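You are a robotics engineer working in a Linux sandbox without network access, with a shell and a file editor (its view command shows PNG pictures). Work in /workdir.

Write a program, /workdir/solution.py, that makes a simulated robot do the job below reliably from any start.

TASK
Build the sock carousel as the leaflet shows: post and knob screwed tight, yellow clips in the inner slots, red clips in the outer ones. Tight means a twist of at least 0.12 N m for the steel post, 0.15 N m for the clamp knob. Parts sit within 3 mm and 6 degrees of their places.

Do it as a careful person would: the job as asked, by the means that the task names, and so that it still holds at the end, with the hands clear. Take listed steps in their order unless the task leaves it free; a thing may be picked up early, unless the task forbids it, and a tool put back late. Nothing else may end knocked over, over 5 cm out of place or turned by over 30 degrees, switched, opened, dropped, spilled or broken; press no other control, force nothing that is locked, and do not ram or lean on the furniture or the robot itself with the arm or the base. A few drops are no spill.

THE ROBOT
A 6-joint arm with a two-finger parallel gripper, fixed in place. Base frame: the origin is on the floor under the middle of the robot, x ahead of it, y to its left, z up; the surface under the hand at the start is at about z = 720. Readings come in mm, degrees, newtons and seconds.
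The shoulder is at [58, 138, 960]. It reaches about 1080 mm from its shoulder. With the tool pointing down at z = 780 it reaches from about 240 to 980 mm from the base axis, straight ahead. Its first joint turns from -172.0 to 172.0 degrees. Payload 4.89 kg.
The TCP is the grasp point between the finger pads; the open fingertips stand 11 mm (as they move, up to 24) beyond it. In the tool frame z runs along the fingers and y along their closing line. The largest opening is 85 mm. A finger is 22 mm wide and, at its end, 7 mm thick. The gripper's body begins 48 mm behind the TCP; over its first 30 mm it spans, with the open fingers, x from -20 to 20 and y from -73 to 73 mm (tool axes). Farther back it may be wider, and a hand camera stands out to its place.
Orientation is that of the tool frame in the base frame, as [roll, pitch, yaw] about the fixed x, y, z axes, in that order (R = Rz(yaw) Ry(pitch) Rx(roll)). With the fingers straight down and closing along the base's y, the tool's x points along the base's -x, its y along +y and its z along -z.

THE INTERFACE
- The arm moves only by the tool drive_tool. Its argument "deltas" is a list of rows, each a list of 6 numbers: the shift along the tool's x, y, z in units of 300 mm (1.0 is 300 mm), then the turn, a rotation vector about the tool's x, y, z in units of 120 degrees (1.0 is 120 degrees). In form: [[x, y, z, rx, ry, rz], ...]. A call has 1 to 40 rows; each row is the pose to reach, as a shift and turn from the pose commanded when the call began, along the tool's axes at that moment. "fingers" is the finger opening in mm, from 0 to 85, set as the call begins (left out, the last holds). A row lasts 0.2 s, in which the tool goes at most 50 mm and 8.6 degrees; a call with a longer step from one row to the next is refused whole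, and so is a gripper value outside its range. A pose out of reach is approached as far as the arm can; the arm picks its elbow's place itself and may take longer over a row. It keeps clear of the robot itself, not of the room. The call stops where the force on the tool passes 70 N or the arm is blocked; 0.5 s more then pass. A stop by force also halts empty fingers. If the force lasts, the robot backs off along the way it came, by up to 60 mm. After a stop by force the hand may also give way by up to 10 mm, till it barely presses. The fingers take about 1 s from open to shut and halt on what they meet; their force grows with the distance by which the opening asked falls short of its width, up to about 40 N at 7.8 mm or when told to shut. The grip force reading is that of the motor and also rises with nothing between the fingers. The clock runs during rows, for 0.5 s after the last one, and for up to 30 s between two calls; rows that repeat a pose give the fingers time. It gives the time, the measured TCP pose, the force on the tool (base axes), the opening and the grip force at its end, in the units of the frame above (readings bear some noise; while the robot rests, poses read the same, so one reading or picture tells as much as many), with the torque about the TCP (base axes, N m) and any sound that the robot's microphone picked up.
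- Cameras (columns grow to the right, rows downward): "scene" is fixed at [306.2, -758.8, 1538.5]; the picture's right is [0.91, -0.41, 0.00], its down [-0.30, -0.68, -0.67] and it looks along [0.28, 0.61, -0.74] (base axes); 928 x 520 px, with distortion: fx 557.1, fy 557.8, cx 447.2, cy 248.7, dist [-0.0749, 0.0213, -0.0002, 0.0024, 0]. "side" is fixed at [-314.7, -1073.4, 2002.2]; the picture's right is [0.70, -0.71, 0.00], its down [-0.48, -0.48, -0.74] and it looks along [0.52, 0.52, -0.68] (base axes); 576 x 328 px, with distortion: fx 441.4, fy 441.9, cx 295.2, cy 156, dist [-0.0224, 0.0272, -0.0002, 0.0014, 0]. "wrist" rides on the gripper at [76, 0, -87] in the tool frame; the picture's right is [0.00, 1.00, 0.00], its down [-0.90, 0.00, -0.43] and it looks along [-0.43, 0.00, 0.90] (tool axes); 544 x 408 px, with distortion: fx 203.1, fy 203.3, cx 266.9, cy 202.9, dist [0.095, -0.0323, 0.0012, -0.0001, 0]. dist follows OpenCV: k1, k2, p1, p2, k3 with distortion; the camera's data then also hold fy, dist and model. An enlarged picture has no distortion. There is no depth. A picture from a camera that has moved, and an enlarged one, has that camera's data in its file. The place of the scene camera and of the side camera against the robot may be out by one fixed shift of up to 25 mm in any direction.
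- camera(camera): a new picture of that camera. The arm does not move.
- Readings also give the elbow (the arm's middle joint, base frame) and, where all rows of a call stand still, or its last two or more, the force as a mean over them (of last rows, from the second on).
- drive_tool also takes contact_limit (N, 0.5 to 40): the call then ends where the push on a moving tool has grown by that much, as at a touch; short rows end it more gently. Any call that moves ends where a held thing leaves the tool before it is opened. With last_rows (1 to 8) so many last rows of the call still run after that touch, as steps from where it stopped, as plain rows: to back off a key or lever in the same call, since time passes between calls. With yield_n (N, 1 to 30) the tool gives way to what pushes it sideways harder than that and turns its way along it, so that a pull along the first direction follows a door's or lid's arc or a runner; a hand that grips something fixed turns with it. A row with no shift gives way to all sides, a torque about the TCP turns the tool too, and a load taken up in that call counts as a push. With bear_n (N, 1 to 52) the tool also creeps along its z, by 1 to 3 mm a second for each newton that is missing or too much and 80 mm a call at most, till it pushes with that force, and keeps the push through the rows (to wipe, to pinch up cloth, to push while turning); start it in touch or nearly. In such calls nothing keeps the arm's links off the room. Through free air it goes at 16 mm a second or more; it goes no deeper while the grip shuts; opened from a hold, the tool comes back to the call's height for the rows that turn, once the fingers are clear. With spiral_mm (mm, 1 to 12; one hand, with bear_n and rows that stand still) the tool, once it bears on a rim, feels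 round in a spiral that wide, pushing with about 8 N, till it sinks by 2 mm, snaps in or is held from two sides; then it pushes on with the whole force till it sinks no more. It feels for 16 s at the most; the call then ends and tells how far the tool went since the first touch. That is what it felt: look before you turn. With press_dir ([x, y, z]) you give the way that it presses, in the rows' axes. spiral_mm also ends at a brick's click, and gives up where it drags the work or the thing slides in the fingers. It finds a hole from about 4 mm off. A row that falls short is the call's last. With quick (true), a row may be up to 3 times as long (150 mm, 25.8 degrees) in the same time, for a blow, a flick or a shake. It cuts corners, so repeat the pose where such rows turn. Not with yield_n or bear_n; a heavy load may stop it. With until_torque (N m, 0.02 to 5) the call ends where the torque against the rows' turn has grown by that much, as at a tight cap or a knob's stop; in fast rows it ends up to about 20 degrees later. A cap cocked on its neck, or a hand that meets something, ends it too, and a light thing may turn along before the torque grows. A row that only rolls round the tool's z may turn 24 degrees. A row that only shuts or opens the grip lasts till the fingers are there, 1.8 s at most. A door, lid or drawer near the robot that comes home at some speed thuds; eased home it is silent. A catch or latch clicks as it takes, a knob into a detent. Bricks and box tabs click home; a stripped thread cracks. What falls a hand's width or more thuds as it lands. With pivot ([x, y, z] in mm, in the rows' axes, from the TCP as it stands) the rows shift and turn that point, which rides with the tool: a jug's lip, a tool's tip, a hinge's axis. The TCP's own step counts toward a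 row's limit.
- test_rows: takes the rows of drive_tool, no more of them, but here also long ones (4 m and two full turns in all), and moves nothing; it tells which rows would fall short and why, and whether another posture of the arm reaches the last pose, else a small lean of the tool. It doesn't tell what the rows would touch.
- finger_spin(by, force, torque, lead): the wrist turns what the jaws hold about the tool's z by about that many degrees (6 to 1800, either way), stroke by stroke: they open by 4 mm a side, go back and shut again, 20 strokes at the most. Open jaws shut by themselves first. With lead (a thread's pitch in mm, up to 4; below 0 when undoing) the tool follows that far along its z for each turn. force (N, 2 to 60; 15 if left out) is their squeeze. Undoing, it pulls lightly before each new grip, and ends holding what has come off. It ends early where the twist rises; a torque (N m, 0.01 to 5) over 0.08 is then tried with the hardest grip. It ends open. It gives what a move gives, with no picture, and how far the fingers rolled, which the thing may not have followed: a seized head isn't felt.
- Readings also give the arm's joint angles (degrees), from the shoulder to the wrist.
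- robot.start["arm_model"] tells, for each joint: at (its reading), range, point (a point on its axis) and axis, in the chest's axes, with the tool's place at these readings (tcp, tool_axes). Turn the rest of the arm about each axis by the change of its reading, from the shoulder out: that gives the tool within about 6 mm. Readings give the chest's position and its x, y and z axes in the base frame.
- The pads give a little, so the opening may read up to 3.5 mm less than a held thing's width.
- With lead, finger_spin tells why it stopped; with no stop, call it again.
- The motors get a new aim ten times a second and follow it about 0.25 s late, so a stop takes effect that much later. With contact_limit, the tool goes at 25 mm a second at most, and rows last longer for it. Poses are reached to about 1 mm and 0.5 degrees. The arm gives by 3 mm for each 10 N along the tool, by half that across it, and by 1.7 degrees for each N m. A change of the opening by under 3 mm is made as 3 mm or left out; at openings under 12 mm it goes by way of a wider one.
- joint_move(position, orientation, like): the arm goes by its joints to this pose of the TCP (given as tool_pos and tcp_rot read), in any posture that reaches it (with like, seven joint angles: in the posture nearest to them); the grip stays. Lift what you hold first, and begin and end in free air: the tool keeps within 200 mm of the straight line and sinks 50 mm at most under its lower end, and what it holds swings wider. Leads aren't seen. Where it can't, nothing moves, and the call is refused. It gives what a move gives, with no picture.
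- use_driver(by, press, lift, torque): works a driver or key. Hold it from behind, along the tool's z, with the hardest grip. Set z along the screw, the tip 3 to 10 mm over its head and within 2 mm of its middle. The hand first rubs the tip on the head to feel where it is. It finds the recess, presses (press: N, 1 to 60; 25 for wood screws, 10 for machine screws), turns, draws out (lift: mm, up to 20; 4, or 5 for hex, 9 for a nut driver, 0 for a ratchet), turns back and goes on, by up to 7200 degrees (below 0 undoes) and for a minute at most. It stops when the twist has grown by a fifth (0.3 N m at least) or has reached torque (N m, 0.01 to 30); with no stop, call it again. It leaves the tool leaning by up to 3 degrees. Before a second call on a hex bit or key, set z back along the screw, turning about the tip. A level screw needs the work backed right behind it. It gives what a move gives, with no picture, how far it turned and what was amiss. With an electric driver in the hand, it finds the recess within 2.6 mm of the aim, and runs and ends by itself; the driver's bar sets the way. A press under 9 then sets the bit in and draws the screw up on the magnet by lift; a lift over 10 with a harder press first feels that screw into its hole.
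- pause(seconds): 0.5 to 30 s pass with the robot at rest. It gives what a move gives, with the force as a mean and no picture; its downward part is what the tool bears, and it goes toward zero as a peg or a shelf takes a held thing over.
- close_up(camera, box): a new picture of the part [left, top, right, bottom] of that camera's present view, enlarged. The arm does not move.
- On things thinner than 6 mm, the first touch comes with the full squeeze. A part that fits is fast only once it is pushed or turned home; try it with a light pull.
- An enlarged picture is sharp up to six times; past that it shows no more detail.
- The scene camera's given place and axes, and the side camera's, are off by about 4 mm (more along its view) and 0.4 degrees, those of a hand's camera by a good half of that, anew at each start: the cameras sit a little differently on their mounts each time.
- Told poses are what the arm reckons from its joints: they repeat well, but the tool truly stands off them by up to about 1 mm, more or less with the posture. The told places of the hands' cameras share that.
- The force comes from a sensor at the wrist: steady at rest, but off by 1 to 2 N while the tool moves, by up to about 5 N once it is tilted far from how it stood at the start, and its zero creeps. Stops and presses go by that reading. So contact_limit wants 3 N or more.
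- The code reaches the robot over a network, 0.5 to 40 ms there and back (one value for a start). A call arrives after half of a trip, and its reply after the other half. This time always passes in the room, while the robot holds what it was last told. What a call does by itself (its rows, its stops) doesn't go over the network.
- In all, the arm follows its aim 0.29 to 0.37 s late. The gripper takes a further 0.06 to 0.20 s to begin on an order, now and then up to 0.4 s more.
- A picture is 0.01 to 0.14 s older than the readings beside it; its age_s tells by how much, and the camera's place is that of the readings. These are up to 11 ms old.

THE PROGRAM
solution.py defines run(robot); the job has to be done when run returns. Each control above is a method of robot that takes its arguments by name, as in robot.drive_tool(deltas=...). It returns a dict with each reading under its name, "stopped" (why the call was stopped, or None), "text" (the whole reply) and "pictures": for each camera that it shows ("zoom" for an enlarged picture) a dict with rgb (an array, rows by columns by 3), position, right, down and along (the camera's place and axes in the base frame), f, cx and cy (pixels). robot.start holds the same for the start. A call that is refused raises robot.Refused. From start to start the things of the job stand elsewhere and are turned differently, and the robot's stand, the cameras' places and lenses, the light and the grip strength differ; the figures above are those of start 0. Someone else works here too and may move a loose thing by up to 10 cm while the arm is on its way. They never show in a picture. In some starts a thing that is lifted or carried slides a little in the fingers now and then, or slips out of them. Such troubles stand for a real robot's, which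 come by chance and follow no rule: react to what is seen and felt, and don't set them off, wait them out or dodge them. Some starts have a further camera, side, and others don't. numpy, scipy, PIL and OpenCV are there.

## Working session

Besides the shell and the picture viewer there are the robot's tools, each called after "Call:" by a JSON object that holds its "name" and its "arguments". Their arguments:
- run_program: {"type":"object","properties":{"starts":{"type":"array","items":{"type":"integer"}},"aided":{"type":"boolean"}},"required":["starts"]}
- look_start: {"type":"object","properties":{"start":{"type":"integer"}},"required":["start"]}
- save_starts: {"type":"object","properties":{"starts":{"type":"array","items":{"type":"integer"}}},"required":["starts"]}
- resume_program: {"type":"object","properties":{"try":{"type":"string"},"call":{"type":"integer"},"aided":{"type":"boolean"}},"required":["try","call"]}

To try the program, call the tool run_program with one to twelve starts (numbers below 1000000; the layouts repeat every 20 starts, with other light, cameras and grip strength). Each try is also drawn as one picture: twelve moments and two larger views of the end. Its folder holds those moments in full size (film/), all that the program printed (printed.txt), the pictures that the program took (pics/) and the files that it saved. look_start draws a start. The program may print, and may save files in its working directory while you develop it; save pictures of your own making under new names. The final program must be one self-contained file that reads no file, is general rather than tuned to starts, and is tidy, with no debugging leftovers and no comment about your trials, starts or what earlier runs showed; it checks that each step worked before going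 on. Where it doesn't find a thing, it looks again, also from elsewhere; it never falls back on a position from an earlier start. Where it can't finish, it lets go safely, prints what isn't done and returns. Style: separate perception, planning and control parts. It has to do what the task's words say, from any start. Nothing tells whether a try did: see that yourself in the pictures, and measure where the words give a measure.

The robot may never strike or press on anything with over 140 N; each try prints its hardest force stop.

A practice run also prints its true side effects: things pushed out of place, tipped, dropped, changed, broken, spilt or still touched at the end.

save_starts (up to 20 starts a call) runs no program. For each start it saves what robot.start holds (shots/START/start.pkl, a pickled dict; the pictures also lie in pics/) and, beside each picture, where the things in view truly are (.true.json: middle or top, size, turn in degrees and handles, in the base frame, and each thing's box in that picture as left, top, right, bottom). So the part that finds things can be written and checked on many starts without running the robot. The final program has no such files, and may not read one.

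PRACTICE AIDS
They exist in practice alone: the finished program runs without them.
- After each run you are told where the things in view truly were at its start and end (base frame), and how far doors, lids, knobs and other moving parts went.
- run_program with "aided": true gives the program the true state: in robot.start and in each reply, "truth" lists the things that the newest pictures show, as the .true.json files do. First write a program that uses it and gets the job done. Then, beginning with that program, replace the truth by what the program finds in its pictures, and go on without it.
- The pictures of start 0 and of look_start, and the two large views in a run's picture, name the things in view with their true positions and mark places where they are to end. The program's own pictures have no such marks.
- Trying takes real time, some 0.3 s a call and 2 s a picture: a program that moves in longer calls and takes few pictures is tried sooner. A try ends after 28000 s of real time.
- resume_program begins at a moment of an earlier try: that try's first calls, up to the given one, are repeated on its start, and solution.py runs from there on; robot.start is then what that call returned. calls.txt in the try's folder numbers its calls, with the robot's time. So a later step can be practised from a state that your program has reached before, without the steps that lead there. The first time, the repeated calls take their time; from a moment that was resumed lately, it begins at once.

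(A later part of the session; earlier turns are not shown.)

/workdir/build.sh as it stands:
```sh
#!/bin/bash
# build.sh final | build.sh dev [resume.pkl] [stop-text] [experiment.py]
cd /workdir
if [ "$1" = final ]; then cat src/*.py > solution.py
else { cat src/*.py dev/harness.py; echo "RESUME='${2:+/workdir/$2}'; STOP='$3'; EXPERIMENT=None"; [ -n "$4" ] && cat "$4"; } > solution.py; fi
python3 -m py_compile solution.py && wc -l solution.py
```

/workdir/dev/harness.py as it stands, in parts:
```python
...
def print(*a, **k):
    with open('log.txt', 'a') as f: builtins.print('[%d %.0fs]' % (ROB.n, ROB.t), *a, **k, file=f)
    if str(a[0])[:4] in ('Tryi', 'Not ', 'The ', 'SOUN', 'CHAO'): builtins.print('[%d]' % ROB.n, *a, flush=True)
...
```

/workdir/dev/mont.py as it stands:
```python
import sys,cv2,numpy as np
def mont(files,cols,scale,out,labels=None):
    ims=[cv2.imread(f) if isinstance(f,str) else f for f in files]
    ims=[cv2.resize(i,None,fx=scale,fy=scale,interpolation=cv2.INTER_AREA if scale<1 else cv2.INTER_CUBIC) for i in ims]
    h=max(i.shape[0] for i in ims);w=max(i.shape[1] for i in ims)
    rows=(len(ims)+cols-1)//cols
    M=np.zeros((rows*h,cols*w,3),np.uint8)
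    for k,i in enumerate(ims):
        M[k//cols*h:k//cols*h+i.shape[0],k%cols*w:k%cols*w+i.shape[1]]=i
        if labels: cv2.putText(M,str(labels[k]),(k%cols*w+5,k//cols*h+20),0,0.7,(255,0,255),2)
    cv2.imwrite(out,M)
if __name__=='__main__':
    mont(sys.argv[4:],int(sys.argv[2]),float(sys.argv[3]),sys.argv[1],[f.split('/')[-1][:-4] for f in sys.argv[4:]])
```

Call:
{"name": "run_program", "arguments": {"starts": [194,195,196,197,198,199,200,201,202,203,204,205]}}

```text
start 194: the program ran to its end; ended at 1075 s after 533 calls; force stops 0; side effects: none; picture: runs/041_start194/film.png
truly, at the start (base frame, mm): carousel foot middle [814.0, -178.0, 738.0], turned 76.0 degrees; pocketed hub middle [635.0, -197.0, 736.0], turned -7.0 degrees; white carousel arm middle [460.0, 159.0, 726.0], turned -74.0 degrees; white carousel arm middle [600.0, 46.0, 726.0], turned 176.0 degrees; white carousel arm middle [789.0, 25.0, 726.0], turned -129.0 degrees; white carousel arm middle [601.0, 195.0, 737.0], turned -93.0 degrees; white carousel arm middle [784.0, 244.0, 726.0], turned 106.0 degrees; round hub cover middle [504.0, -531.0, 725.0], turned -46.0 degrees; yellow sock clip middle [530.0, -375.0, 764.0], turned -90.0 degrees; yellow sock clip middle [580.0, -375.0, 764.0], turned -90.0 degrees; yellow sock clip middle [630.0, -375.0, 764.0], turned -90.0 degrees; yellow sock clip middle [680.0, -375.0, 764.0], turned -90.0 degrees; yellow sock clip middle [730.0, -375.0, 764.0], turned -90.0 degrees; red sock clip middle [530.0, -450.0, 764.0], turned -90.0 degrees; red sock clip middle [580.0, -450.0, 764.0], turned -90.0 degrees; red sock clip middle [630.0, -450.0, 764.0], turned -90.0 degrees
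truly, at the end (base frame, mm): carousel foot middle [741.0, -153.0, 738.0], turned 92.0 degrees; pocketed hub middle [742.0, -153.0, 880.0], turned 46.0 degrees; white carousel arm middle [663.0, -194.0, 888.0], turned -152.0 degrees; white carousel arm middle [677.0, -91.0, 888.0], turned 137.0 degrees; white carousel arm middle [829.0, -166.0, 888.0], turned -9.0 degrees; white carousel arm middle [781.0, -73.0, 888.0], turned 64.0 degrees; white carousel arm middle [755.0, -240.0, 888.0], turned -81.0 degrees; round hub cover middle [742.0, -152.0, 911.0], turned 38.0 degrees; yellow sock clip middle [779.0, -77.0, 880.0], turned 64.0 degrees; yellow sock clip middle [666.0, -191.0, 880.0], turned 28.0 degrees; yellow sock clip middle [755.0, -236.0, 880.0], turned -81.0 degrees; yellow sock clip middle [680.0, -95.0, 880.0], turned -43.0 degrees; yellow sock clip middle [825.0, -165.0, 880.0], turned 168.0 degrees; red sock clip middle [879.0, -174.0, 880.0], turned -8.0 degrees; red sock clip middle [804.0, -27.0, 880.0], turned 64.0 degrees; red sock clip middle [617.0, -217.0, 880.0], turned 28.0 degrees
Trying again, since the knob has left the fingers.
Trying again, since the knob has left the fingers.
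Trying again, since the knob has left the fingers.
The carousel is built.

start 195: the program ran to its end; ended at 953 s after 515 calls; force stops 0; side effects: none; picture: runs/041_start195/film.png
truly, at the start (base frame, mm): carousel foot middle [849.0, -219.0, 738.0], turned 90.0 degrees; pocketed hub middle [784.0, 21.0, 736.0], turned 56.0 degrees; white carousel arm middle [477.0, 100.0, 726.0], turned -75.0 degrees; white carousel arm middle [806.0, 207.0, 743.0], turned -169.0 degrees; white carousel arm middle [615.0, -4.0, 726.0], turned 82.0 degrees; white carousel arm middle [789.0, -90.0, 726.0], turned -161.0 degrees; white carousel arm middle [535.0, 275.0, 730.0], turned 105.0 degrees; round hub cover middle [694.0, -248.0, 725.0], turned -162.0 degrees; yellow sock clip middle [545.0, -347.0, 764.0], turned -86.0 degrees; yellow sock clip middle [595.0, -343.0, 764.0], turned -86.0 degrees; yellow sock clip middle [644.0, -340.0, 764.0], turned -86.0 degrees; yellow sock clip middle [694.0, -336.0, 764.0], turned -86.0 degrees; yellow sock clip middle [744.0, -332.0, 764.0], turned -86.0 degrees; red sock clip middle [486.0, -439.0, 764.0], turned -87.0 degrees; red sock clip middle [536.0, -436.0, 764.0], turned -87.0 degrees; red sock clip middle [585.0, -433.0, 764.0], turned -87.0 degrees
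truly, at the end (base frame, mm): carousel foot middle [794.0, -196.0, 738.0], turned 90.0 degrees; pocketed hub middle [793.0, -196.0, 880.0], turned 30.0 degrees; white carousel arm middle [853.0, -131.0, 888.0], turned 48.0 degrees; white carousel arm middle [706.0, -214.0, 888.0], turned -169.0 degrees; white carousel arm middle [782.0, -284.0, 888.0], turned -97.0 degrees; white carousel arm middle [874.0, -233.0, 888.0], turned -25.0 degrees; white carousel arm middle [750.0, -119.0, 888.0], turned 120.0 degrees; round hub cover middle [794.0, -197.0, 911.0], turned 139.0 degrees; yellow sock clip middle [871.0, -232.0, 880.0], turned -25.0 degrees; yellow sock clip middle [851.0, -133.0, 880.0], turned 48.0 degrees; yellow sock clip middle [709.0, -213.0, 880.0], turned 12.0 degrees; yellow sock clip middle [751.0, -122.0, 880.0], turned -60.0 degrees; yellow sock clip middle [783.0, -281.0, 880.0], turned -97.0 degrees; red sock clip middle [920.0, -254.0, 880.0], turned -25.0 degrees; red sock clip middle [888.0, -93.0, 880.0], turned 48.0 degrees; red sock clip middle [776.0, -335.0, 880.0], turned -97.0 degrees
Trying again, since the arm is not where it was.
The carousel is built.

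start 196: the program ran to its end; ended at 1029 s after 525 calls; force stops 0; side effects: none; picture: runs/041_start196/film.png
truly, at the start (base frame, mm): carousel foot middle [609.0, -51.0, 738.0], turned -5.0 degrees; pocketed hub middle [436.0, -5.0, 736.0], turned -147.0 degrees; white carousel arm middle [365.0, 236.0, 726.0], turned 88.0 degrees; white carousel arm middle [743.0, 229.0, 728.0], turned 1.0 degrees; white carousel arm middle [509.0, 190.0, 743.0], turned -69.0 degrees; white carousel arm middle [598.0, 203.0, 742.0], turned 73.0 degrees; white carousel arm middle [664.0, 72.0, 726.0], turned -178.0 degrees; round hub cover middle [715.0, -177.0, 725.0], turned -4.0 degrees; yellow sock clip middle [447.0, -303.0, 764.0], turned -88.0 degrees; yellow sock clip middle [497.0, -301.0, 764.0], turned -88.0 degrees; yellow sock clip middle [547.0, -299.0, 764.0], turned -88.0 degrees; yellow sock clip middle [597.0, -297.0, 764.0], turned -88.0 degrees; yellow sock clip middle [647.0, -295.0, 764.0], turned -88.0 degrees; red sock clip middle [373.0, -450.0, 764.0], turned -90.0 degrees; red sock clip middle [423.0, -451.0, 764.0], turned -90.0 degrees; red sock clip middle [473.0, -451.0, 764.0], turned -90.0 degrees
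truly, at the end (base frame, mm): carousel foot middle [609.0, -52.0, 738.0], turned -5.0 degrees; pocketed hub middle [608.0, -52.0, 880.0], turned -110.0 degrees; white carousel arm middle [605.0, -140.0, 888.0], turned -92.0 degrees; white carousel arm middle [664.0, 17.0, 888.0], turned 51.0 degrees; white carousel arm middle [523.0, -75.0, 888.0], turned -164.0 degrees; white carousel arm middle [691.0, -83.0, 888.0], turned -21.0 degrees; white carousel arm middle [559.0, 21.0, 888.0], turned 125.0 degrees; round hub cover middle [610.0, -51.0, 911.0], turned 6.0 degrees; yellow sock clip middle [605.0, -136.0, 880.0], turned -93.0 degrees; yellow sock clip middle [662.0, 14.0, 880.0], turned 51.0 degrees; yellow sock clip middle [561.0, 18.0, 880.0], turned -55.0 degrees; yellow sock clip middle [689.0, -82.0, 880.0], turned 158.0 degrees; yellow sock clip middle [527.0, -74.0, 880.0], turned -164.0 degrees; red sock clip middle [602.0, -191.0, 880.0], turned -92.0 degrees; red sock clip middle [696.0, 57.0, 880.0], turned 52.0 degrees; red sock clip middle [473.0, -90.0, 880.0], turned 16.0 degrees
Trying again, since the hub has left the fingers.
Trying again, since the arm has left the fingers.
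Trying again, since the red clip has left the fingers.
The carousel is built.

start 197: the program ran to its end; ended at 862 s after 444 calls; force stops 0; side effects: none; picture: runs/041_start197/film.png
truly, at the start (base frame, mm): carousel foot middle [726.0, -104.0, 738.0], turned -177.0 degrees; pocketed hub middle [550.0, 63.0, 736.0], turned 63.0 degrees; white carousel arm middle [799.0, 68.0, 726.0], turned -49.0 degrees; white carousel arm middle [564.0, 271.0, 742.0], turned -92.0 degrees; white carousel arm middle [489.0, 257.0, 742.0], turned -88.0 degrees; white carousel arm middle [634.0, 314.0, 742.0], turned 106.0 degrees; white carousel arm middle [829.0, 286.0, 726.0], turned -149.0 degrees; round hub cover middle [757.0, -224.0, 725.0], turned 176.0 degrees; yellow sock clip middle [512.0, -323.0, 764.0], turned -91.0 degrees; yellow sock clip middle [562.0, -324.0, 764.0], turned -91.0 degrees; yellow sock clip middle [612.0, -325.0, 764.0], turned -91.0 degrees; yellow sock clip middle [662.0, -326.0, 764.0], turned -91.0 degrees; yellow sock clip middle [712.0, -328.0, 764.0], turned -91.0 degrees; red sock clip middle [573.0, -394.0, 764.0], turned -90.0 degrees; red sock clip middle [623.0, -393.0, 764.0], turned -90.0 degrees; red sock clip middle [673.0, -393.0, 764.0], turned -90.0 degrees
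truly, at the end (base frame, mm): carousel foot middle [735.0, 76.0, 738.0], turned -177.0 degrees; pocketed hub middle [735.0, 75.0, 880.0], turned 42.0 degrees; white carousel arm middle [821.0, 57.0, 888.0], turned -12.0 degrees; white carousel arm middle [744.0, -13.0, 888.0], turned -84.0 degrees; white carousel arm middle [675.0, 141.0, 888.0], turned 132.0 degrees; white carousel arm middle [779.0, 152.0, 888.0], turned 60.0 degrees; white carousel arm middle [654.0, 39.0, 888.0], turned -156.0 degrees; round hub cover middle [735.0, 75.0, 911.0], turned 177.0 degrees; yellow sock clip middle [777.0, 150.0, 880.0], turned 61.0 degrees; yellow sock clip middle [744.0, -10.0, 880.0], turned -84.0 degrees; yellow sock clip middle [657.0, 40.0, 880.0], turned 25.0 degrees; yellow sock clip middle [818.0, 58.0, 880.0], turned -12.0 degrees; yellow sock clip middle [678.0, 138.0, 880.0], turned -48.0 degrees; red sock clip middle [804.0, 197.0, 880.0], turned 61.0 degrees; red sock clip middle [750.0, -64.0, 880.0], turned 97.0 degrees; red sock clip middle [872.0, 47.0, 880.0], turned -12.0 degrees
Trying again, since the red clip has left the fingers.
The carousel is built.

start 198: the program ran to its end; ended at 813 s after 409 calls; force stops 0; side effects: none; picture: runs/041_start198/film.png
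truly, at the start (base frame, mm): carousel foot middle [854.0, -86.0, 738.0], turned -102.0 degrees; pocketed hub middle [673.0, -75.0, 736.0], turned -149.0 degrees; white carousel arm middle [547.0, 131.0, 726.0], turned -88.0 degrees; white carousel arm middle [640.0, 194.0, 743.0], turned 135.0 degrees; white carousel arm middle [992.0, 226.0, 726.0], turned 138.0 degrees; white carousel arm middle [770.0, 235.0, 737.0], turned 64.0 degrees; white carousel arm middle [979.0, 60.0, 726.0], turned 178.0 degrees; round hub cover middle [709.0, -219.0, 725.0], turned 31.0 degrees; yellow sock clip middle [690.0, -385.0, 764.0], turned -83.0 degrees; yellow sock clip middle [740.0, -379.0, 764.0], turned -83.0 degrees; yellow sock clip middle [790.0, -373.0, 764.0], turned -83.0 degrees; yellow sock clip middle [839.0, -367.0, 764.0], turned -83.0 degrees; yellow sock clip middle [889.0, -361.0, 764.0], turned -83.0 degrees; red sock clip middle [630.0, -450.0, 764.0], turned -90.0 degrees; red sock clip middle [680.0, -450.0, 764.0], turned -90.0 degrees; red sock clip middle [730.0, -450.0, 764.0], turned -90.0 degrees
truly, at the end (base frame, mm): carousel foot middle [781.0, 0.0, 738.0], turned -102.0 degrees; pocketed hub middle [781.0, 0.0, 880.0], turned -172.0 degrees; white carousel arm middle [822.0, 79.0, 888.0], turned 62.0 degrees; white carousel arm middle [794.0, -87.0, 888.0], turned -81.0 degrees; white carousel arm middle [701.0, -39.0, 888.0], turned -154.0 degrees; white carousel arm middle [868.0, -15.0, 888.0], turned -10.0 degrees; white carousel arm middle [719.0, 64.0, 888.0], turned 134.0 degrees; round hub cover middle [781.0, 0.0, 911.0], turned 44.0 degrees; yellow sock clip middle [794.0, -84.0, 880.0], turned -82.0 degrees; yellow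 sock clip middle [821.0, 75.0, 880.0], turned 63.0 degrees; yellow sock clip middle [705.0, -37.0, 880.0], turned 26.0 degrees; yellow sock clip middle [864.0, -14.0, 880.0], turned -10.0 degrees; yellow sock clip middle [722.0, 61.0, 880.0], turned -46.0 degrees; red sock clip middle [919.0, -24.0, 880.0], turned -10.0 degrees; red sock clip middle [801.0, -138.0, 880.0], turned -82.0 degrees; red sock clip middle [846.0, 125.0, 880.0], turned 65.0 degrees
The carousel is built.

start 199: the program ran to its end; ended at 971 s after 512 calls; force stops 0; side effects: none; picture: runs/041_start199/film.png
truly, at the start (base frame, mm): carousel foot middle [703.0, -36.0, 738.0], turned -8.0 degrees; pocketed hub middle [535.0, -23.0, 736.0], turned -113.0 degrees; white carousel arm middle [492.0, 142.0, 741.0], turned 45.0 degrees; white carousel arm middle [769.0, 124.0, 726.0], turned -8.0 degrees; white carousel arm middle [582.0, 210.0, 742.0], turned 69.0 degrees; white carousel arm middle [652.0, 244.0, 742.0], turned -91.0 degrees; white carousel arm middle [801.0, 322.0, 726.0], turned 106.0 degrees; round hub cover middle [536.0, -244.0, 725.0], turned 96.0 degrees; yellow sock clip middle [661.0, -252.0, 764.0], turned -68.0 degrees; yellow sock clip middle [708.0, -233.0, 764.0], turned -68.0 degrees; yellow sock clip middle [754.0, -215.0, 764.0], turned -68.0 degrees; yellow sock clip middle [800.0, -196.0, 764.0], turned -68.0 degrees; yellow sock clip middle [847.0, -178.0, 764.0], turned -68.0 degrees; red sock clip middle [572.0, -331.0, 764.0], turned -97.0 degrees; red sock clip middle [621.0, -337.0, 764.0], turned -97.0 degrees; red sock clip middle [671.0, -342.0, 764.0], turned -97.0 degrees
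truly, at the end (base frame, mm): carousel foot middle [703.0, -36.0, 738.0], turned -9.0 degrees; pocketed hub middle [702.0, -36.0, 880.0], turned -104.0 degrees; white carousel arm middle [749.0, 39.0, 888.0], turned 58.0 degrees; white carousel arm middle [645.0, 32.0, 888.0], turned 130.0 degrees; white carousel arm middle [710.0, -124.0, 888.0], turned -86.0 degrees; white carousel arm middle [789.0, -57.0, 888.0], turned -14.0 degrees; white carousel arm middle [621.0, -70.0, 888.0], turned -158.0 degrees; round hub cover middle [703.0, -36.0, 911.0], turned 120.0 degrees; yellow sock clip middle [747.0, 36.0, 880.0], turned 58.0 degrees; yellow sock clip middle [624.0, -68.0, 880.0], turned -157.0 degrees; yellow sock clip middle [785.0, -56.0, 880.0], turned 166.0 degrees; yellow sock clip middle [648.0, 28.0, 880.0], turned -50.0 degrees; yellow sock clip middle [709.0, -121.0, 880.0], turned 94.0 degrees; red sock clip middle [714.0, -176.0, 880.0], turned -86.0 degrees; red sock clip middle [612.0, 70.0, 880.0], turned -50.0 degrees; red sock clip middle [839.0, -69.0, 880.0], turned -14.0 degrees
Trying again, since the arm has left the fingers.
Trying again, since the arm is not where it was.
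The carousel is built.

start 200: the program ran to its end; ended at 826 s after 419 calls; force stops 0; side effects: none; picture: runs/041_start200/film.png
truly, at the start (base frame, mm): carousel foot middle [673.0, -218.0, 738.0], turned -30.0 degrees; pocketed hub middle [440.0, -103.0, 736.0], turned -111.0 degrees; white carousel arm middle [385.0, 173.0, 726.0], turned 72.0 degrees; white carousel arm middle [480.0, 234.0, 739.0], turned -69.0 degrees; white carousel arm middle [740.0, 28.0, 726.0], turned 95.0 degrees; white carousel arm middle [615.0, 39.0, 726.0], turned 17.0 degrees; white carousel arm middle [586.0, 303.0, 730.0], turned 108.0 degrees; round hub cover middle [421.0, 18.0, 725.0], turned 33.0 degrees; yellow sock clip middle [464.0, -382.0, 764.0], turned -90.0 degrees; yellow sock clip middle [514.0, -382.0, 764.0], turned -90.0 degrees; yellow sock clip middle [564.0, -382.0, 764.0], turned -90.0 degrees; yellow sock clip middle [614.0, -381.0, 764.0], turned -90.0 degrees; yellow sock clip middle [664.0, -381.0, 764.0], turned -90.0 degrees; red sock clip middle [409.0, -457.0, 764.0], turned -91.0 degrees; red sock clip middle [459.0, -459.0, 764.0], turned -91.0 degrees; red sock clip middle [509.0, -460.0, 764.0], turned -91.0 degrees
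truly, at the end (base frame, mm): carousel foot middle [644.0, -121.0, 738.0], turned -31.0 degrees; pocketed hub middle [644.0, -121.0, 880.0], turned -121.0 degrees; white carousel arm middle [556.0, -129.0, 888.0], turned -175.0 degrees; white carousel arm middle [625.0, -207.0, 888.0], turned -102.0 degrees; white carousel arm middle [721.0, -166.0, 888.0], turned -31.0 degrees; white carousel arm middle [711.0, -63.0, 888.0], turned 41.0 degrees; white carousel arm middle [610.0, -40.0, 888.0], turned 113.0 degrees; round hub cover middle [645.0, -121.0, 911.0], turned 12.0 degrees; yellow sock clip middle [612.0, -43.0, 880.0], turned -67.0 degrees; yellow sock clip middle [718.0, -164.0, 880.0], turned -31.0 degrees; yellow sock clip middle [709.0, -65.0, 880.0], turned -139.0 degrees; yellow sock clip middle [627.0, -204.0, 880.0], turned -103.0 degrees; yellow sock clip middle [560.0, -129.0, 880.0], turned 5.0 degrees; red sock clip middle [614.0, -258.0, 880.0], turned -102.0 degrees; red sock clip middle [750.0, -28.0, 880.0], turned 41.0 degrees; red sock clip middle [590.0, 8.0, 880.0], turned -67.0 degrees
The carousel is built.

start 201: the program ran to its end; ended at 1022 s after 542 calls; force stops 0; side effects: none; picture: runs/041_start201/film.png
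truly, at the start (base frame, mm): carousel foot middle [861.0, -129.0, 738.0], turned -79.0 degrees; pocketed hub middle [701.0, -94.0, 736.0], turned 54.0 degrees; white carousel arm middle [628.0, 335.0, 730.0], turned 80.0 degrees; white carousel arm middle [674.0, 175.0, 743.0], turned -118.0 degrees; white carousel arm middle [797.0, 21.0, 726.0], turned -177.0 degrees; white carousel arm middle [770.0, 186.0, 742.0], turned -108.0 degrees; white carousel arm middle [1021.0, 114.0, 726.0], turned -156.0 degrees; round hub cover middle [607.0, -309.0, 725.0], turned 54.0 degrees; yellow sock clip middle [691.0, -274.0, 764.0], turned -98.0 degrees; yellow sock clip middle [741.0, -281.0, 764.0], turned -98.0 degrees; yellow sock clip middle [790.0, -288.0, 764.0], turned -98.0 degrees; yellow sock clip middle [840.0, -295.0, 764.0], turned -98.0 degrees; yellow sock clip middle [889.0, -302.0, 764.0], turned -98.0 degrees; red sock clip middle [598.0, -429.0, 764.0], turned -81.0 degrees; red sock clip middle [647.0, -422.0, 764.0], turned -81.0 degrees; red sock clip middle [697.0, -414.0, 764.0], turned -81.0 degrees
truly, at the end (base frame, mm): carousel foot middle [764.0, -15.0, 738.0], turned -76.0 degrees; pocketed hub middle [763.0, -16.0, 880.0], turned 30.0 degrees; white carousel arm middle [677.0, -34.0, 888.0], turned -168.0 degrees; white carousel arm middle [719.0, 61.0, 888.0], turned 120.0 degrees; white carousel arm middle [754.0, -104.0, 888.0], turned -96.0 degrees; white carousel arm middle [844.0, -51.0, 888.0], turned -24.0 degrees; white carousel arm middle [822.0, 51.0, 888.0], turned 48.0 degrees; round hub cover middle [764.0, -15.0, 911.0], turned 77.0 degrees; yellow sock clip middle [720.0, 58.0, 880.0], turned -60.0 degrees; yellow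 sock clip middle [680.0, -33.0, 880.0], turned -168.0 degrees; yellow sock clip middle [820.0, 48.0, 880.0], turned 48.0 degrees; yellow sock clip middle [754.0, -100.0, 880.0], turned -97.0 degrees; yellow sock clip middle [842.0, -49.0, 880.0], turned 156.0 degrees; red sock clip middle [892.0, -72.0, 880.0], turned -24.0 degrees; red sock clip middle [856.0, 89.0, 880.0], turned 48.0 degrees; red sock clip middle [749.0, -155.0, 880.0], turned -96.0 degrees
Trying again, since the arm has left the fingers.
Trying again, since the arm has left the fingers.
The carousel is built.

start 202: the program ran to its end; ended at 1037 s after 540 calls; force stops 0; side effects: none; picture: runs/041_start202/film.png
truly, at the start (base frame, mm): carousel foot middle [623.0, -214.0, 738.0], turned 88.0 degrees; pocketed hub middle [472.0, -125.0, 736.0], turned -127.0 degrees; white carousel arm middle [431.0, 194.0, 753.0], turned -47.0 degrees; white carousel arm middle [829.0, 114.0, 726.0], turned 117.0 degrees; white carousel arm middle [723.0, -45.0, 726.0], turned -104.0 degrees; white carousel arm middle [594.0, 240.0, 736.0], turned 120.0 degrees; white carousel arm middle [598.0, -33.0, 726.0], turned -42.0 degrees; round hub cover middle [791.0, -243.0, 725.0], turned -123.0 degrees; yellow sock clip middle [433.0, -336.0, 764.0], turned -102.0 degrees; yellow sock clip middle [482.0, -347.0, 764.0], turned -102.0 degrees; yellow sock clip middle [531.0, -357.0, 764.0], turned -102.0 degrees; yellow sock clip middle [580.0, -367.0, 764.0], turned -102.0 degrees; yellow sock clip middle [629.0, -377.0, 764.0], turned -102.0 degrees; red sock clip middle [504.0, -450.0, 764.0], turned -92.0 degrees; red sock clip middle [554.0, -452.0, 764.0], turned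 -92.0 degrees; red sock clip middle [604.0, -454.0, 764.0], turned -92.0 degrees
truly, at the end (base frame, mm): carousel foot middle [645.0, -120.0, 738.0], turned 87.0 degrees; pocketed hub middle [645.0, -119.0, 880.0], turned 165.0 degrees; white carousel arm middle [614.0, -37.0, 888.0], turned 110.0 degrees; white carousel arm middle [621.0, -205.0, 888.0], turned -105.0 degrees; white carousel arm middle [719.0, -168.0, 888.0], turned -33.0 degrees; white carousel arm middle [557.0, -124.0, 888.0], turned -177.0 degrees; white carousel arm middle [714.0, -64.0, 888.0], turned 38.0 degrees; round hub cover middle [645.0, -120.0, 911.0], turned -130.0 degrees; yellow sock clip middle [616.0, -40.0, 880.0], turned -69.0 degrees; yellow sock clip middle [560.0, -123.0, 880.0], turned 2.0 degrees; yellow sock clip middle [623.0, -202.0, 880.0], turned -105.0 degrees; yellow sock clip middle [717.0, -167.0, 880.0], turned 147.0 degrees; yellow sock clip middle [712.0, -66.0, 880.0], turned 38.0 degrees; red sock clip middle [607.0, -255.0, 880.0], turned -105.0 degrees; red sock clip middle [596.0, 12.0, 880.0], turned -69.0 degrees; red sock clip middle [505.0, -126.0, 880.0], turned 2.0 degrees
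Trying again, since the hub is not where it was.
Trying again, since the arm is not where it was.
The carousel is built.

start 203: the program ran to its end; ended at 810 s after 425 calls; force stops 0; side effects: none; picture: runs/041_start203/film.png
truly, at the start (base frame, mm): carousel foot middle [680.0, -99.0, 738.0], turned -117.0 degrees; pocketed hub middle [590.0, 61.0, 736.0], turned -150.0 degrees; white carousel arm middle [463.0, 202.0, 726.0], turned 76.0 degrees; white carousel arm middle [566.0, 314.0, 742.0], turned 102.0 degrees; white carousel arm middle [680.0, 328.0, 735.0], turned 77.0 degrees; white carousel arm middle [761.0, 112.0, 726.0], turned 167.0 degrees; white carousel arm middle [759.0, 316.0, 736.0], turned 118.0 degrees; round hub cover middle [695.0, -247.0, 725.0], turned -11.0 degrees; yellow sock clip middle [544.0, -321.0, 764.0], turned -92.0 degrees; yellow sock clip middle [594.0, -323.0, 764.0], turned -92.0 degrees; yellow sock clip middle [644.0, -325.0, 764.0], turned -92.0 degrees; yellow sock clip middle [694.0, -327.0, 764.0], turned -92.0 degrees; yellow sock clip middle [744.0, -329.0, 764.0], turned -92.0 degrees; red sock clip middle [595.0, -412.0, 764.0], turned -89.0 degrees; red sock clip middle [645.0, -412.0, 764.0], turned -89.0 degrees; red sock clip middle [695.0, -411.0, 764.0], turned -89.0 degrees
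truly, at the end (base frame, mm): carousel foot middle [680.0, -99.0, 738.0], turned -117.0 degrees; pocketed hub middle [680.0, -99.0, 880.0], turned 177.0 degrees; white carousel arm middle [762.0, -132.0, 888.0], turned -21.0 degrees; white carousel arm middle [675.0, -188.0, 888.0], turned -93.0 degrees; white carousel arm middle [736.0, -31.0, 888.0], turned 50.0 degrees; white carousel arm middle [633.0, -24.0, 888.0], turned 122.0 degrees; white carousel arm middle [594.0, -122.0, 888.0], turned -165.0 degrees; round hub cover middle [680.0, -99.0, 911.0], turned 25.0 degrees; yellow sock clip middle [675.0, -184.0, 880.0], turned -94.0 degrees; yellow sock clip middle [734.0, -33.0, 880.0], turned 52.0 degrees; yellow sock clip middle [597.0, -121.0, 880.0], turned -165.0 degrees; yellow sock clip middle [759.0, -131.0, 880.0], turned 158.0 degrees; yellow sock clip middle [635.0, -28.0, 880.0], turned -58.0 degrees; red sock clip middle [671.0, -240.0, 880.0], turned -94.0 degrees; red sock clip middle [605.0, 20.0, 880.0], turned -58.0 degrees; red sock clip middle [810.0, -151.0, 880.0], turned -22.0 degrees
The carousel is built.

start 204: the program ran to its end; ended at 827 s after 414 calls; force stops 0; side effects: none; picture: runs/041_start204/film.png
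truly, at the start (base frame, mm): carousel foot middle [758.0, -163.0, 738.0], turned 66.0 degrees; pocketed hub middle [577.0, 103.0, 736.0], turned 80.0 degrees; white carousel arm middle [563.0, 9.0, 726.0], turned 2.0 degrees; white carousel arm middle [741.0, 6.0, 726.0], turned -10.0 degrees; white carousel arm middle [765.0, 279.0, 742.0], turned -82.0 degrees; white carousel arm middle [540.0, 274.0, 741.0], turned 69.0 degrees; white carousel arm middle [870.0, 126.0, 726.0], turned 85.0 degrees; round hub cover middle [608.0, -209.0, 725.0], turned -11.0 degrees; yellow sock clip middle [571.0, -335.0, 764.0], turned -88.0 degrees; yellow sock clip middle [621.0, -333.0, 764.0], turned -88.0 degrees; yellow sock clip middle [671.0, -331.0, 764.0], turned -88.0 degrees; yellow sock clip middle [721.0, -329.0, 764.0], turned -88.0 degrees; yellow sock clip middle [771.0, -328.0, 764.0], turned -88.0 degrees; red sock clip middle [569.0, -400.0, 764.0], turned -91.0 degrees; red sock clip middle [619.0, -401.0, 764.0], turned -91.0 degrees; red sock clip middle [669.0, -402.0, 764.0], turned -91.0 degrees
truly, at the end (base frame, mm): carousel foot middle [705.0, -121.0, 738.0], turned 66.0 degrees; pocketed hub middle [705.0, -121.0, 880.0], turned 33.0 degrees; white carousel arm middle [761.0, -52.0, 888.0], turned 51.0 degrees; white carousel arm middle [788.0, -153.0, 888.0], turned -21.0 degrees; white carousel arm middle [619.0, -144.0, 888.0], turned -165.0 degrees; white carousel arm middle [657.0, -47.0, 888.0], turned 123.0 degrees; white carousel arm middle [700.0, -210.0, 888.0], turned -93.0 degrees; round hub cover middle [704.0, -121.0, 911.0], turned 7.0 degrees; yellow sock clip middle [759.0, -55.0, 880.0], turned 51.0 degrees; yellow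 sock clip middle [701.0, -206.0, 880.0], turned -93.0 degrees; yellow sock clip middle [659.0, -50.0, 880.0], turned 123.0 degrees; yellow sock clip middle [784.0, -151.0, 880.0], turned 159.0 degrees; yellow sock clip middle [623.0, -143.0, 880.0], turned 15.0 degrees; red sock clip middle [792.0, -12.0, 880.0], turned 51.0 degrees; red sock clip middle [698.0, -262.0, 880.0], turned -93.0 degrees; red sock clip middle [629.0, -4.0, 880.0], turned -57.0 degrees
The carousel is built.

start 205: the program ran to its end; ended at 859 s after 419 calls; force stops 0; side effects: none; picture: runs/041_start205/film.png
truly, at the start (base frame, mm): carousel foot middle [907.0, -211.0, 738.0], turned 127.0 degrees; pocketed hub middle [725.0, -2.0, 736.0], turned -96.0 degrees; white carousel arm middle [677.0, 151.0, 742.0], turned -80.0 degrees; white carousel arm middle [730.0, 160.0, 742.0], turned -80.0 degrees; white carousel arm middle [934.0, -21.0, 726.0], turned -162.0 degrees; white carousel arm middle [823.0, 209.0, 741.0], turned -96.0 degrees; white carousel arm middle [989.0, 218.0, 726.0], turned 47.0 degrees; round hub cover middle [986.0, -359.0, 725.0], turned -174.0 degrees; yellow sock clip middle [592.0, -356.0, 764.0], turned -94.0 degrees; yellow sock clip middle [642.0, -360.0, 764.0], turned -94.0 degrees; yellow sock clip middle [692.0, -364.0, 764.0], turned -94.0 degrees; yellow sock clip middle [742.0, -368.0, 764.0], turned -94.0 degrees; yellow sock clip middle [792.0, -372.0, 764.0], turned -94.0 degrees; red sock clip middle [594.0, -459.0, 764.0], turned -86.0 degrees; red sock clip middle [644.0, -456.0, 764.0], turned -86.0 degrees; red sock clip middle [694.0, -453.0, 764.0], turned -86.0 degrees
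truly, at the end (base frame, mm): carousel foot middle [780.0, -119.0, 738.0], turned 127.0 degrees; pocketed hub middle [780.0, -118.0, 880.0], turned -110.0 degrees; white carousel arm middle [834.0, -49.0, 888.0], turned 52.0 degrees; white carousel arm middle [777.0, -207.0, 888.0], turned -92.0 degrees; white carousel arm middle [863.0, -149.0, 888.0], turned -20.0 degrees; white carousel arm middle [695.0, -142.0, 888.0], turned -164.0 degrees; white carousel arm middle [730.0, -45.0, 888.0], turned 124.0 degrees; round hub cover middle [780.0, -119.0, 911.0], turned 178.0 degrees; yellow sock clip middle [859.0, -148.0, 880.0], turned -20.0 degrees; yellow sock clip middle [832.0, -51.0, 880.0], turned 52.0 degrees; yellow sock clip middle [777.0, -203.0, 880.0], turned -92.0 degrees; yellow sock clip middle [732.0, -49.0, 880.0], turned 124.0 degrees; yellow sock clip middle [698.0, -142.0, 880.0], turned -164.0 degrees; red sock clip middle [910.0, -166.0, 880.0], turned -20.0 degrees; red sock clip middle [866.0, -8.0, 880.0], turned 52.0 degrees; red sock clip middle [775.0, -257.0, 880.0], turned -92.0 degrees
The carousel is built.
```

```bash
cd /workdir && cp solution.py final_041.py && ls runs/041_start194 runs/041_start194/film; ls runs/041_start194/pics | tail -6; python3 -c "
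from PIL import Image
im=Image.open('runs/041_start194/film.png'); print(im.size)"; cat runs/041_start194/printed.txt
```

```text
runs/041_start194:
calls.txt
film
film.png
pics
printed.txt
solution.py

runs/041_start194/film:
00_0s.png
01_32s.png
02_81s.png
03_119s.png
04_182s.png
05_255s.png
06_319s.png
07_454s.png
08_635s.png
09_829s.png
10_922s.png
11_1075s.png
581_zoom.json
581_zoom.png
583_zoom.json
583_zoom.png
585_zoom.json
585_zoom.png
(1280, 1000)
Trying again, since the knob has left the fingers.
Trying again, since the knob has left the fingers.
Trying again, since the knob has left the fingers.
The carousel is built.
```

View /workdir/runs/041_start194/film.png

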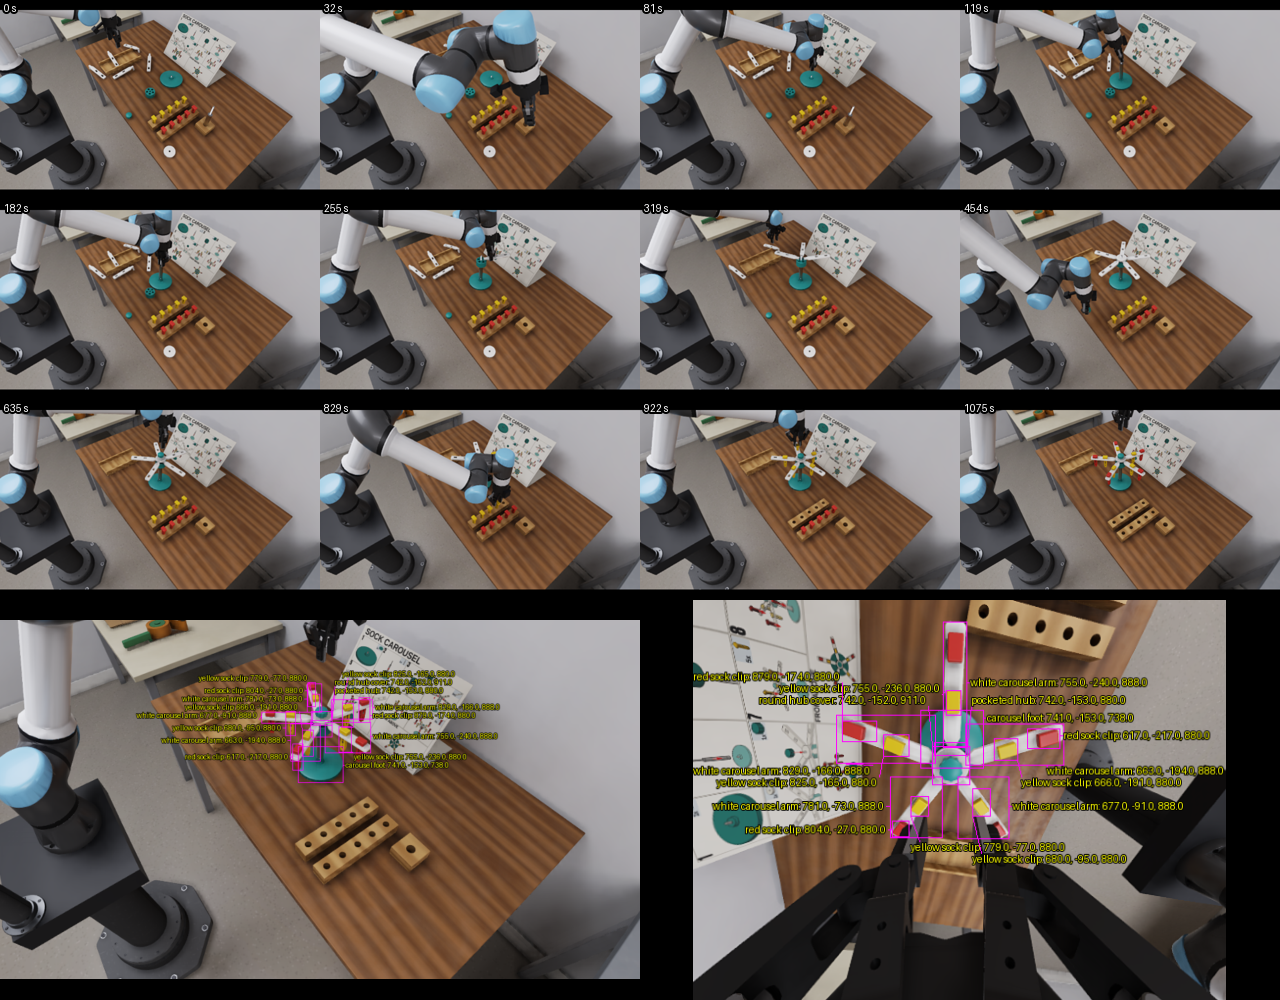

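```bash
cd /workdir && python3 - <<'E'
from PIL import Image, ImageDraw
import glob
ims=[]
for s in range(194,206):
    im=Image.open(f'runs/041_start{s}/film.png').convert('RGB')
    z=sorted(glob.glob(f'runs/041_start{s}/film/11_*.png'))[0]
    ims.append((s,im.crop((693,600,1226,1000)).resize((400,300))))
W=Image.new('RGB',(1600,900))
for i,(s,im) in enumerate(ims):
    ImageDraw.Draw(im).text((4,4),str(s),fill=(0,255,255)); W.paste(im,(400*(i%4),300*(i//4)))
W.save('/tmp/ends.png')
E
awk '$2>430 && $2<840' runs/041_start194/calls.txt | awk '{printf "%s:%s:%s ", $1, int($2), substr($4,1,1)}'
```

```text
219:430:d 220:434:d 221:435:d 222:436:d 223:438:d 224:438:c 225:442:d 226:442:c 227:444:d 228:444:c 229:447:d 230:450:d 231:452:d 232:453:d 233:453:c 234:457:d 235:457:c 236:459:d 237:462:d 238:463:d 239:480:d 240:481:d 241:483:d 242:483:c 243:484:d 244:487:d 245:488:d 246:505:d 247:507:d 248:508:d 249:509:d 250:513:d 251:513:c 252:516:d 253:516:c 254:519:d 255:519:c 256:521:d 257:521:c 258:523:d 259:523:c 260:526:d 261:526:c 262:529:d 263:529:c 264:531:d 265:531:c 266:534:d 267:534:c 268:537:d 269:537:c 270:540:d 271:540:c 272:543:d 273:543:c 274:555:d 275:555:c 276:559:d 277:559:c 278:566:d 279:566:c 280:568:d 281:568:c 282:571:d 283:575:d 284:576:d 285:577:d 286:578:d 287:582:d 288:582:c 289:585:d 290:585:c 291:588:d 292:588:c 293:590:d 294:590:c 295:593:d 296:593:c 297:595:d 298:596:c 299:598:d 300:598:c 301:601:d 302:601:c 303:603:d 304:603:c 305:606:d 306:606:c 307:609:d 308:609:c 309:612:d 310:612:c 311:624:d 312:624:c 313:628:d 314:628:c 315:635:d 316:635:c 317:637:d 318:637:c 319:640:d 320:644:d 321:645:d 322:646:d 323:647:d 324:650:d 325:654:d 326:654:c 327:657:d 328:657:c 329:660:d 330:660:c 331:662:d 332:662:c 333:665:d 334:665:c 335:667:d 336:667:c 337:670:d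 338:670:c 339:672:d 340:672:c 341:675:d 342:675:c 343:678:d 344:678:c 345:681:d 346:681:c 347:684:d 348:684:c 349:692:c 350:696:d 351:696:c 352:700:d 353:700:c 354:704:d 355:705:d 356:709:d 357:710:d 358:714:d 359:715:d 360:719:d 361:720:d 362:724:d 363:725:d 364:729:d 365:731:d 366:735:d 367:737:d 368:740:d 369:742:d 370:745:d 371:747:d 372:753:d 373:754:d 374:758:d 375:760:d 376:766:d 377:767:d 378:771:d 379:772:d 380:777:d 381:779:d 382:780:d 383:781:d 384:782:d 385:783:d 386:784:d 387:786:d 388:787:d 389:788:d 390:789:d 391:791:d 392:791:c 393:791:c 394:798:d 395:798:c 396:802:d 397:803:d 398:805:d 399:805:c 400:811:d 401:811:c 402:812:d 403:818:d 404:819:d 405:821:d 406:821:c 407:825:d 408:825:c 409:829:d 410:830:d 411:832:d 412:832:c 413:835:d 414:835:c 415:837:d 
```

View /tmp/ends.png

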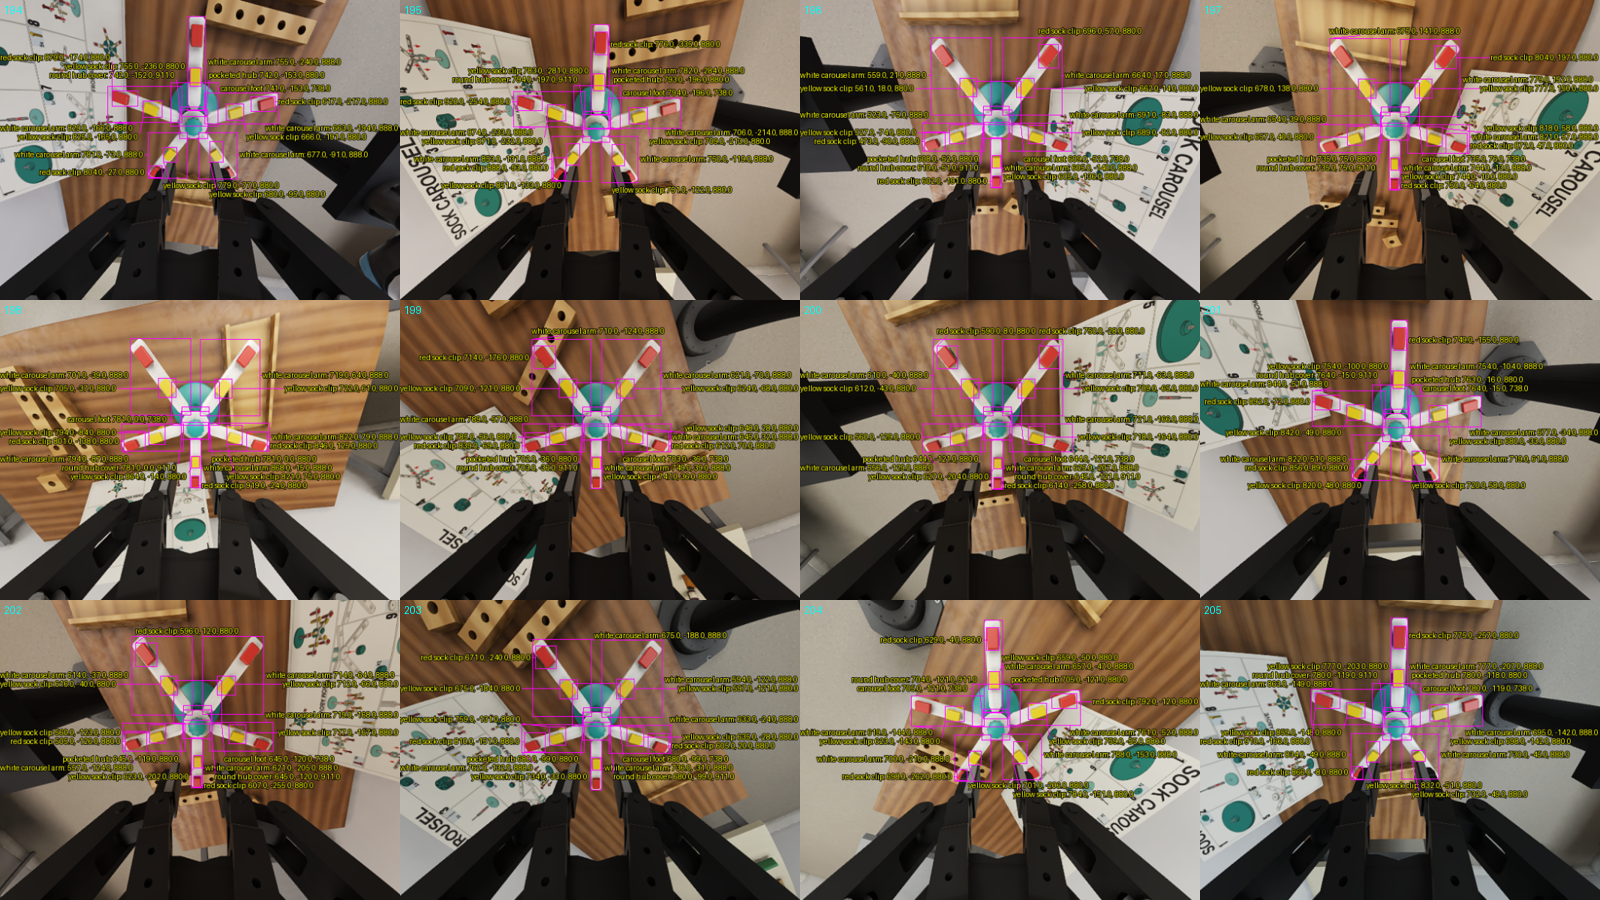

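```bash
cd /workdir && ./build.sh dev "" "yellow"
```

```text
2387 solution.py
```

Call:
{"name": "run_program", "arguments": {"starts": [194]}}

```text
start 194: the program ran to its end; ended at 552 s after 278 calls; force stops 0; side effects: none; picture: runs/042_start194/film.png
truly, at the start (base frame, mm): carousel foot middle [814.0, -178.0, 738.0], turned 76.0 degrees; pocketed hub middle [635.0, -197.0, 736.0], turned -7.0 degrees; white carousel arm middle [460.0, 159.0, 726.0], turned -74.0 degrees; white carousel arm middle [600.0, 46.0, 726.0], turned 176.0 degrees; white carousel arm middle [789.0, 25.0, 726.0], turned -129.0 degrees; white carousel arm middle [601.0, 195.0, 737.0], turned -93.0 degrees; white carousel arm middle [784.0, 244.0, 726.0], turned 106.0 degrees; round hub cover middle [504.0, -531.0, 725.0], turned -46.0 degrees; yellow sock clip middle [530.0, -375.0, 764.0], turned -90.0 degrees; yellow sock clip middle [580.0, -375.0, 764.0], turned -90.0 degrees; yellow sock clip middle [630.0, -375.0, 764.0], turned -90.0 degrees; yellow sock clip middle [680.0, -375.0, 764.0], turned -90.0 degrees; yellow sock clip middle [730.0, -375.0, 764.0], turned -90.0 degrees; red sock clip middle [530.0, -450.0, 764.0], turned -90.0 degrees; red sock clip middle [580.0, -450.0, 764.0], turned -90.0 degrees; red sock clip middle [630.0, -450.0, 764.0], turned -90.0 degrees
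truly, at the end (base frame, mm): carousel foot middle [763.0, -153.0, 738.0], turned 73.0 degrees; pocketed hub middle [763.0, -153.0, 880.0], turned 31.0 degrees; white carousel arm middle [718.0, -77.0, 888.0], turned 121.0 degrees; white carousel arm middle [676.0, -172.0, 888.0], turned -167.0 degrees; white carousel arm middle [844.0, -188.0, 888.0], turned -23.0 degrees; white carousel arm middle [821.0, -86.0, 888.0], turned 49.0 degrees; white carousel arm middle [754.0, -241.0, 888.0], turned -95.0 degrees; round hub cover middle [763.0, -153.0, 911.0], turned -12.0 degrees; yellow sock clip middle [530.0, -375.0, 764.0], turned -90.0 degrees; yellow sock clip middle [580.0, -375.0, 764.0], turned -90.0 degrees; yellow sock clip middle [630.0, -375.0, 764.0], turned -90.0 degrees; yellow sock clip middle [680.0, -375.0, 764.0], turned -90.0 degrees; yellow sock clip middle [730.0, -375.0, 764.0], turned -90.0 degrees; red sock clip middle [530.0, -450.0, 764.0], turned -90.0 degrees; red sock clip middle [580.0, -450.0, 764.0], turned -90.0 degrees; red sock clip middle [630.0, -450.0, 764.0], turned -90.0 degrees
[278] The carousel is built.
```

```bash
cd /workdir && cp final_041.py solution.py; grep -c close_up runs/041_start194/calls.txt; ls runs/041_start194/pics/*.png | wc -l; cat runs/041_start194/pics/583_zoom.json | head -c 700; echo; ls runs/041_start194/pics | grep png | tr '\n' ' ' | cut -c1-2500; cat /tmp/m.py
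```

```text
166
169
{"position": [652.5, -136.7, 1202.0], "right": [0.1415, 0.9899, 0.0002], "down": [0.8934, -0.1279, 0.4309], "along": [0.4265, -0.0608, -0.9024], "f": 372.6, "cx": 265.8, "cy": 312.9, "age_s": 0.094}
000_scene.png 000_side.png 000_wrist.png 002_zoom.png 005_zoom.png 007_zoom.png 010_zoom.png 012_zoom.png 015_zoom.png 017_zoom.png 020_zoom.png 022_zoom.png 025_zoom.png 027_zoom.png 030_zoom.png 033_zoom.png 035_zoom.png 038_zoom.png 041_zoom.png 044_zoom.png 056_zoom.png 058_zoom.png 063_zoom.png 066_zoom.png 073_zoom.png 076_zoom.png 113_zoom.png 118_zoom.png 120_zoom.png 127_zoom.png 128_zoom.png 130_zoom.png 133_zoom.png 135_zoom.png 137_zoom.png 143_zoom.png 145_zoom.png 150_zoom.png 153_zoom.png 155_zoom.png 157_zoom.png 163_zoom.png 165_zoom.png 169_zoom.png 173_zoom.png 175_zoom.png 177_zoom.png 183_zoom.png 185_zoom.png 189_zoom.png 192_zoom.png 195_zoom.png 197_zoom.png 199_zoom.png 201_zoom.png 206_zoom.png 210_zoom.png 214_zoom.png 217_zoom.png 220_zoom.png 222_zoom.png 224_zoom.png 226_zoom.png 232_zoom.png 234_zoom.png 238_zoom.png 241_zoom.png 244_zoom.png 246_zoom.png 248_zoom.png 252_zoom.png 254_zoom.png 261_zoom.png 263_zoom.png 265_zoom.png 271_zoom.png 273_zoom.png 281_zoom.png 291_zoom.png 293_zoom.png 295_zoom.png 297_zoom.png 299_zoom.png 301_zoom.png 303_zoom.png 305_zoom.png 308_zoom.png 310_zoom.png 312_zoom.png 314_zoom.png 316_zoom.png 318_zoom.png 321_zoom.png 323_zoom.png 330_zoom.png 332_zoom.png 334_zoom.png 336_zoom.png 338_zoom.png 340_zoom.png 343_zoom.png 345_zoom.png 347_zoom.png 349_zoom.png 351_zoom.png 353_zoom.png 355_zoom.png 357_zoom.png 360_zoom.png 362_zoom.png 370_zoom.png 372_zoom.png 374_zoom.png 376_zoom.png 378_zoom.png 380_zoom.png 383_zoom.png 385_zoom.png 387_zoom.png 389_zoom.png 391_zoom.png 393_zoom.png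 394_zoom.png 396_zoom.png 398_zoom.png 440_zoom.png 441_zoom.png 443_zoom.png 447_zoom.png 449_zoom.png 454_zoom.png 456_zoom.png 461_zoom.png 463_zoom.png 468_zoom.png 470_zoom.png 474_zoom.png 476_zoom.png 481_zoom.png 483_zoom.png 488_zoom.png 490_zoom.png 495_zoom.png 497_zoom.png 501_zoom.png 503_zoom.png 511_zoom.png 513_zoom.png 517_zoom.png 519_zoom.png 525_zoom.png 527_zoom.png 531_zoom.png 533_zoom.png 541_zoom.png 543_zoom.png 547_zoom.png 549_zoom.png 554_zoom.png 556_zoom.png 560_zoom.png 563_zoom.png 568_zoom.png 570_zoom.png 574_zoom.png 576_zoom.png 581_zoom.png 583_zoom.png 585_zoom.png 
import sys,glob
sys.path.insert(0,'/workdir/dev')
from mont import mont
d=glob.glob('/workdir/runs/'+sys.argv[1]+'*')[0]
fs=[f for c in sys.argv[4:] for f in sorted(glob.glob(d+'/o%04d_*.jpg'%int(c)))[:1]]
mont(fs,int(sys.argv[2]),float(sys.argv[3]),'/tmp/m.png'); print(fs)
```

```bash
cd /workdir && python3 - <<'E'
import glob,sys
from PIL import Image, ImageDraw
d='runs/041_start194'
calls=[int(l.split()[0]) for l in open(d+'/calls.txt') if 'close_up' in l]
pics=sorted(glob.glob(d+'/pics/*_zoom.png'))
m=dict(zip(calls,pics))
want=[228,233,235,242,251,275,277,279,281,314,316,318]
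W=Image.new('RGB',(1600,900))
for i,c in enumerate(want):
    im=Image.open(m[c]).convert('RGB').resize((400,300)); ImageDraw.Draw(im).text((4,4),str(c),fill=(255,0,255)); W.paste(im,(400*(i%4),300*(i//4)))
W.save('/tmp/m.png')
E
cat > /tmp/exp_read.py <<'E'
def run(robot):
    import builtins
    builtins.print(robot.start['text'][:900])
E
cp /tmp/exp_read.py solution.py
```

```text
(no output)
```

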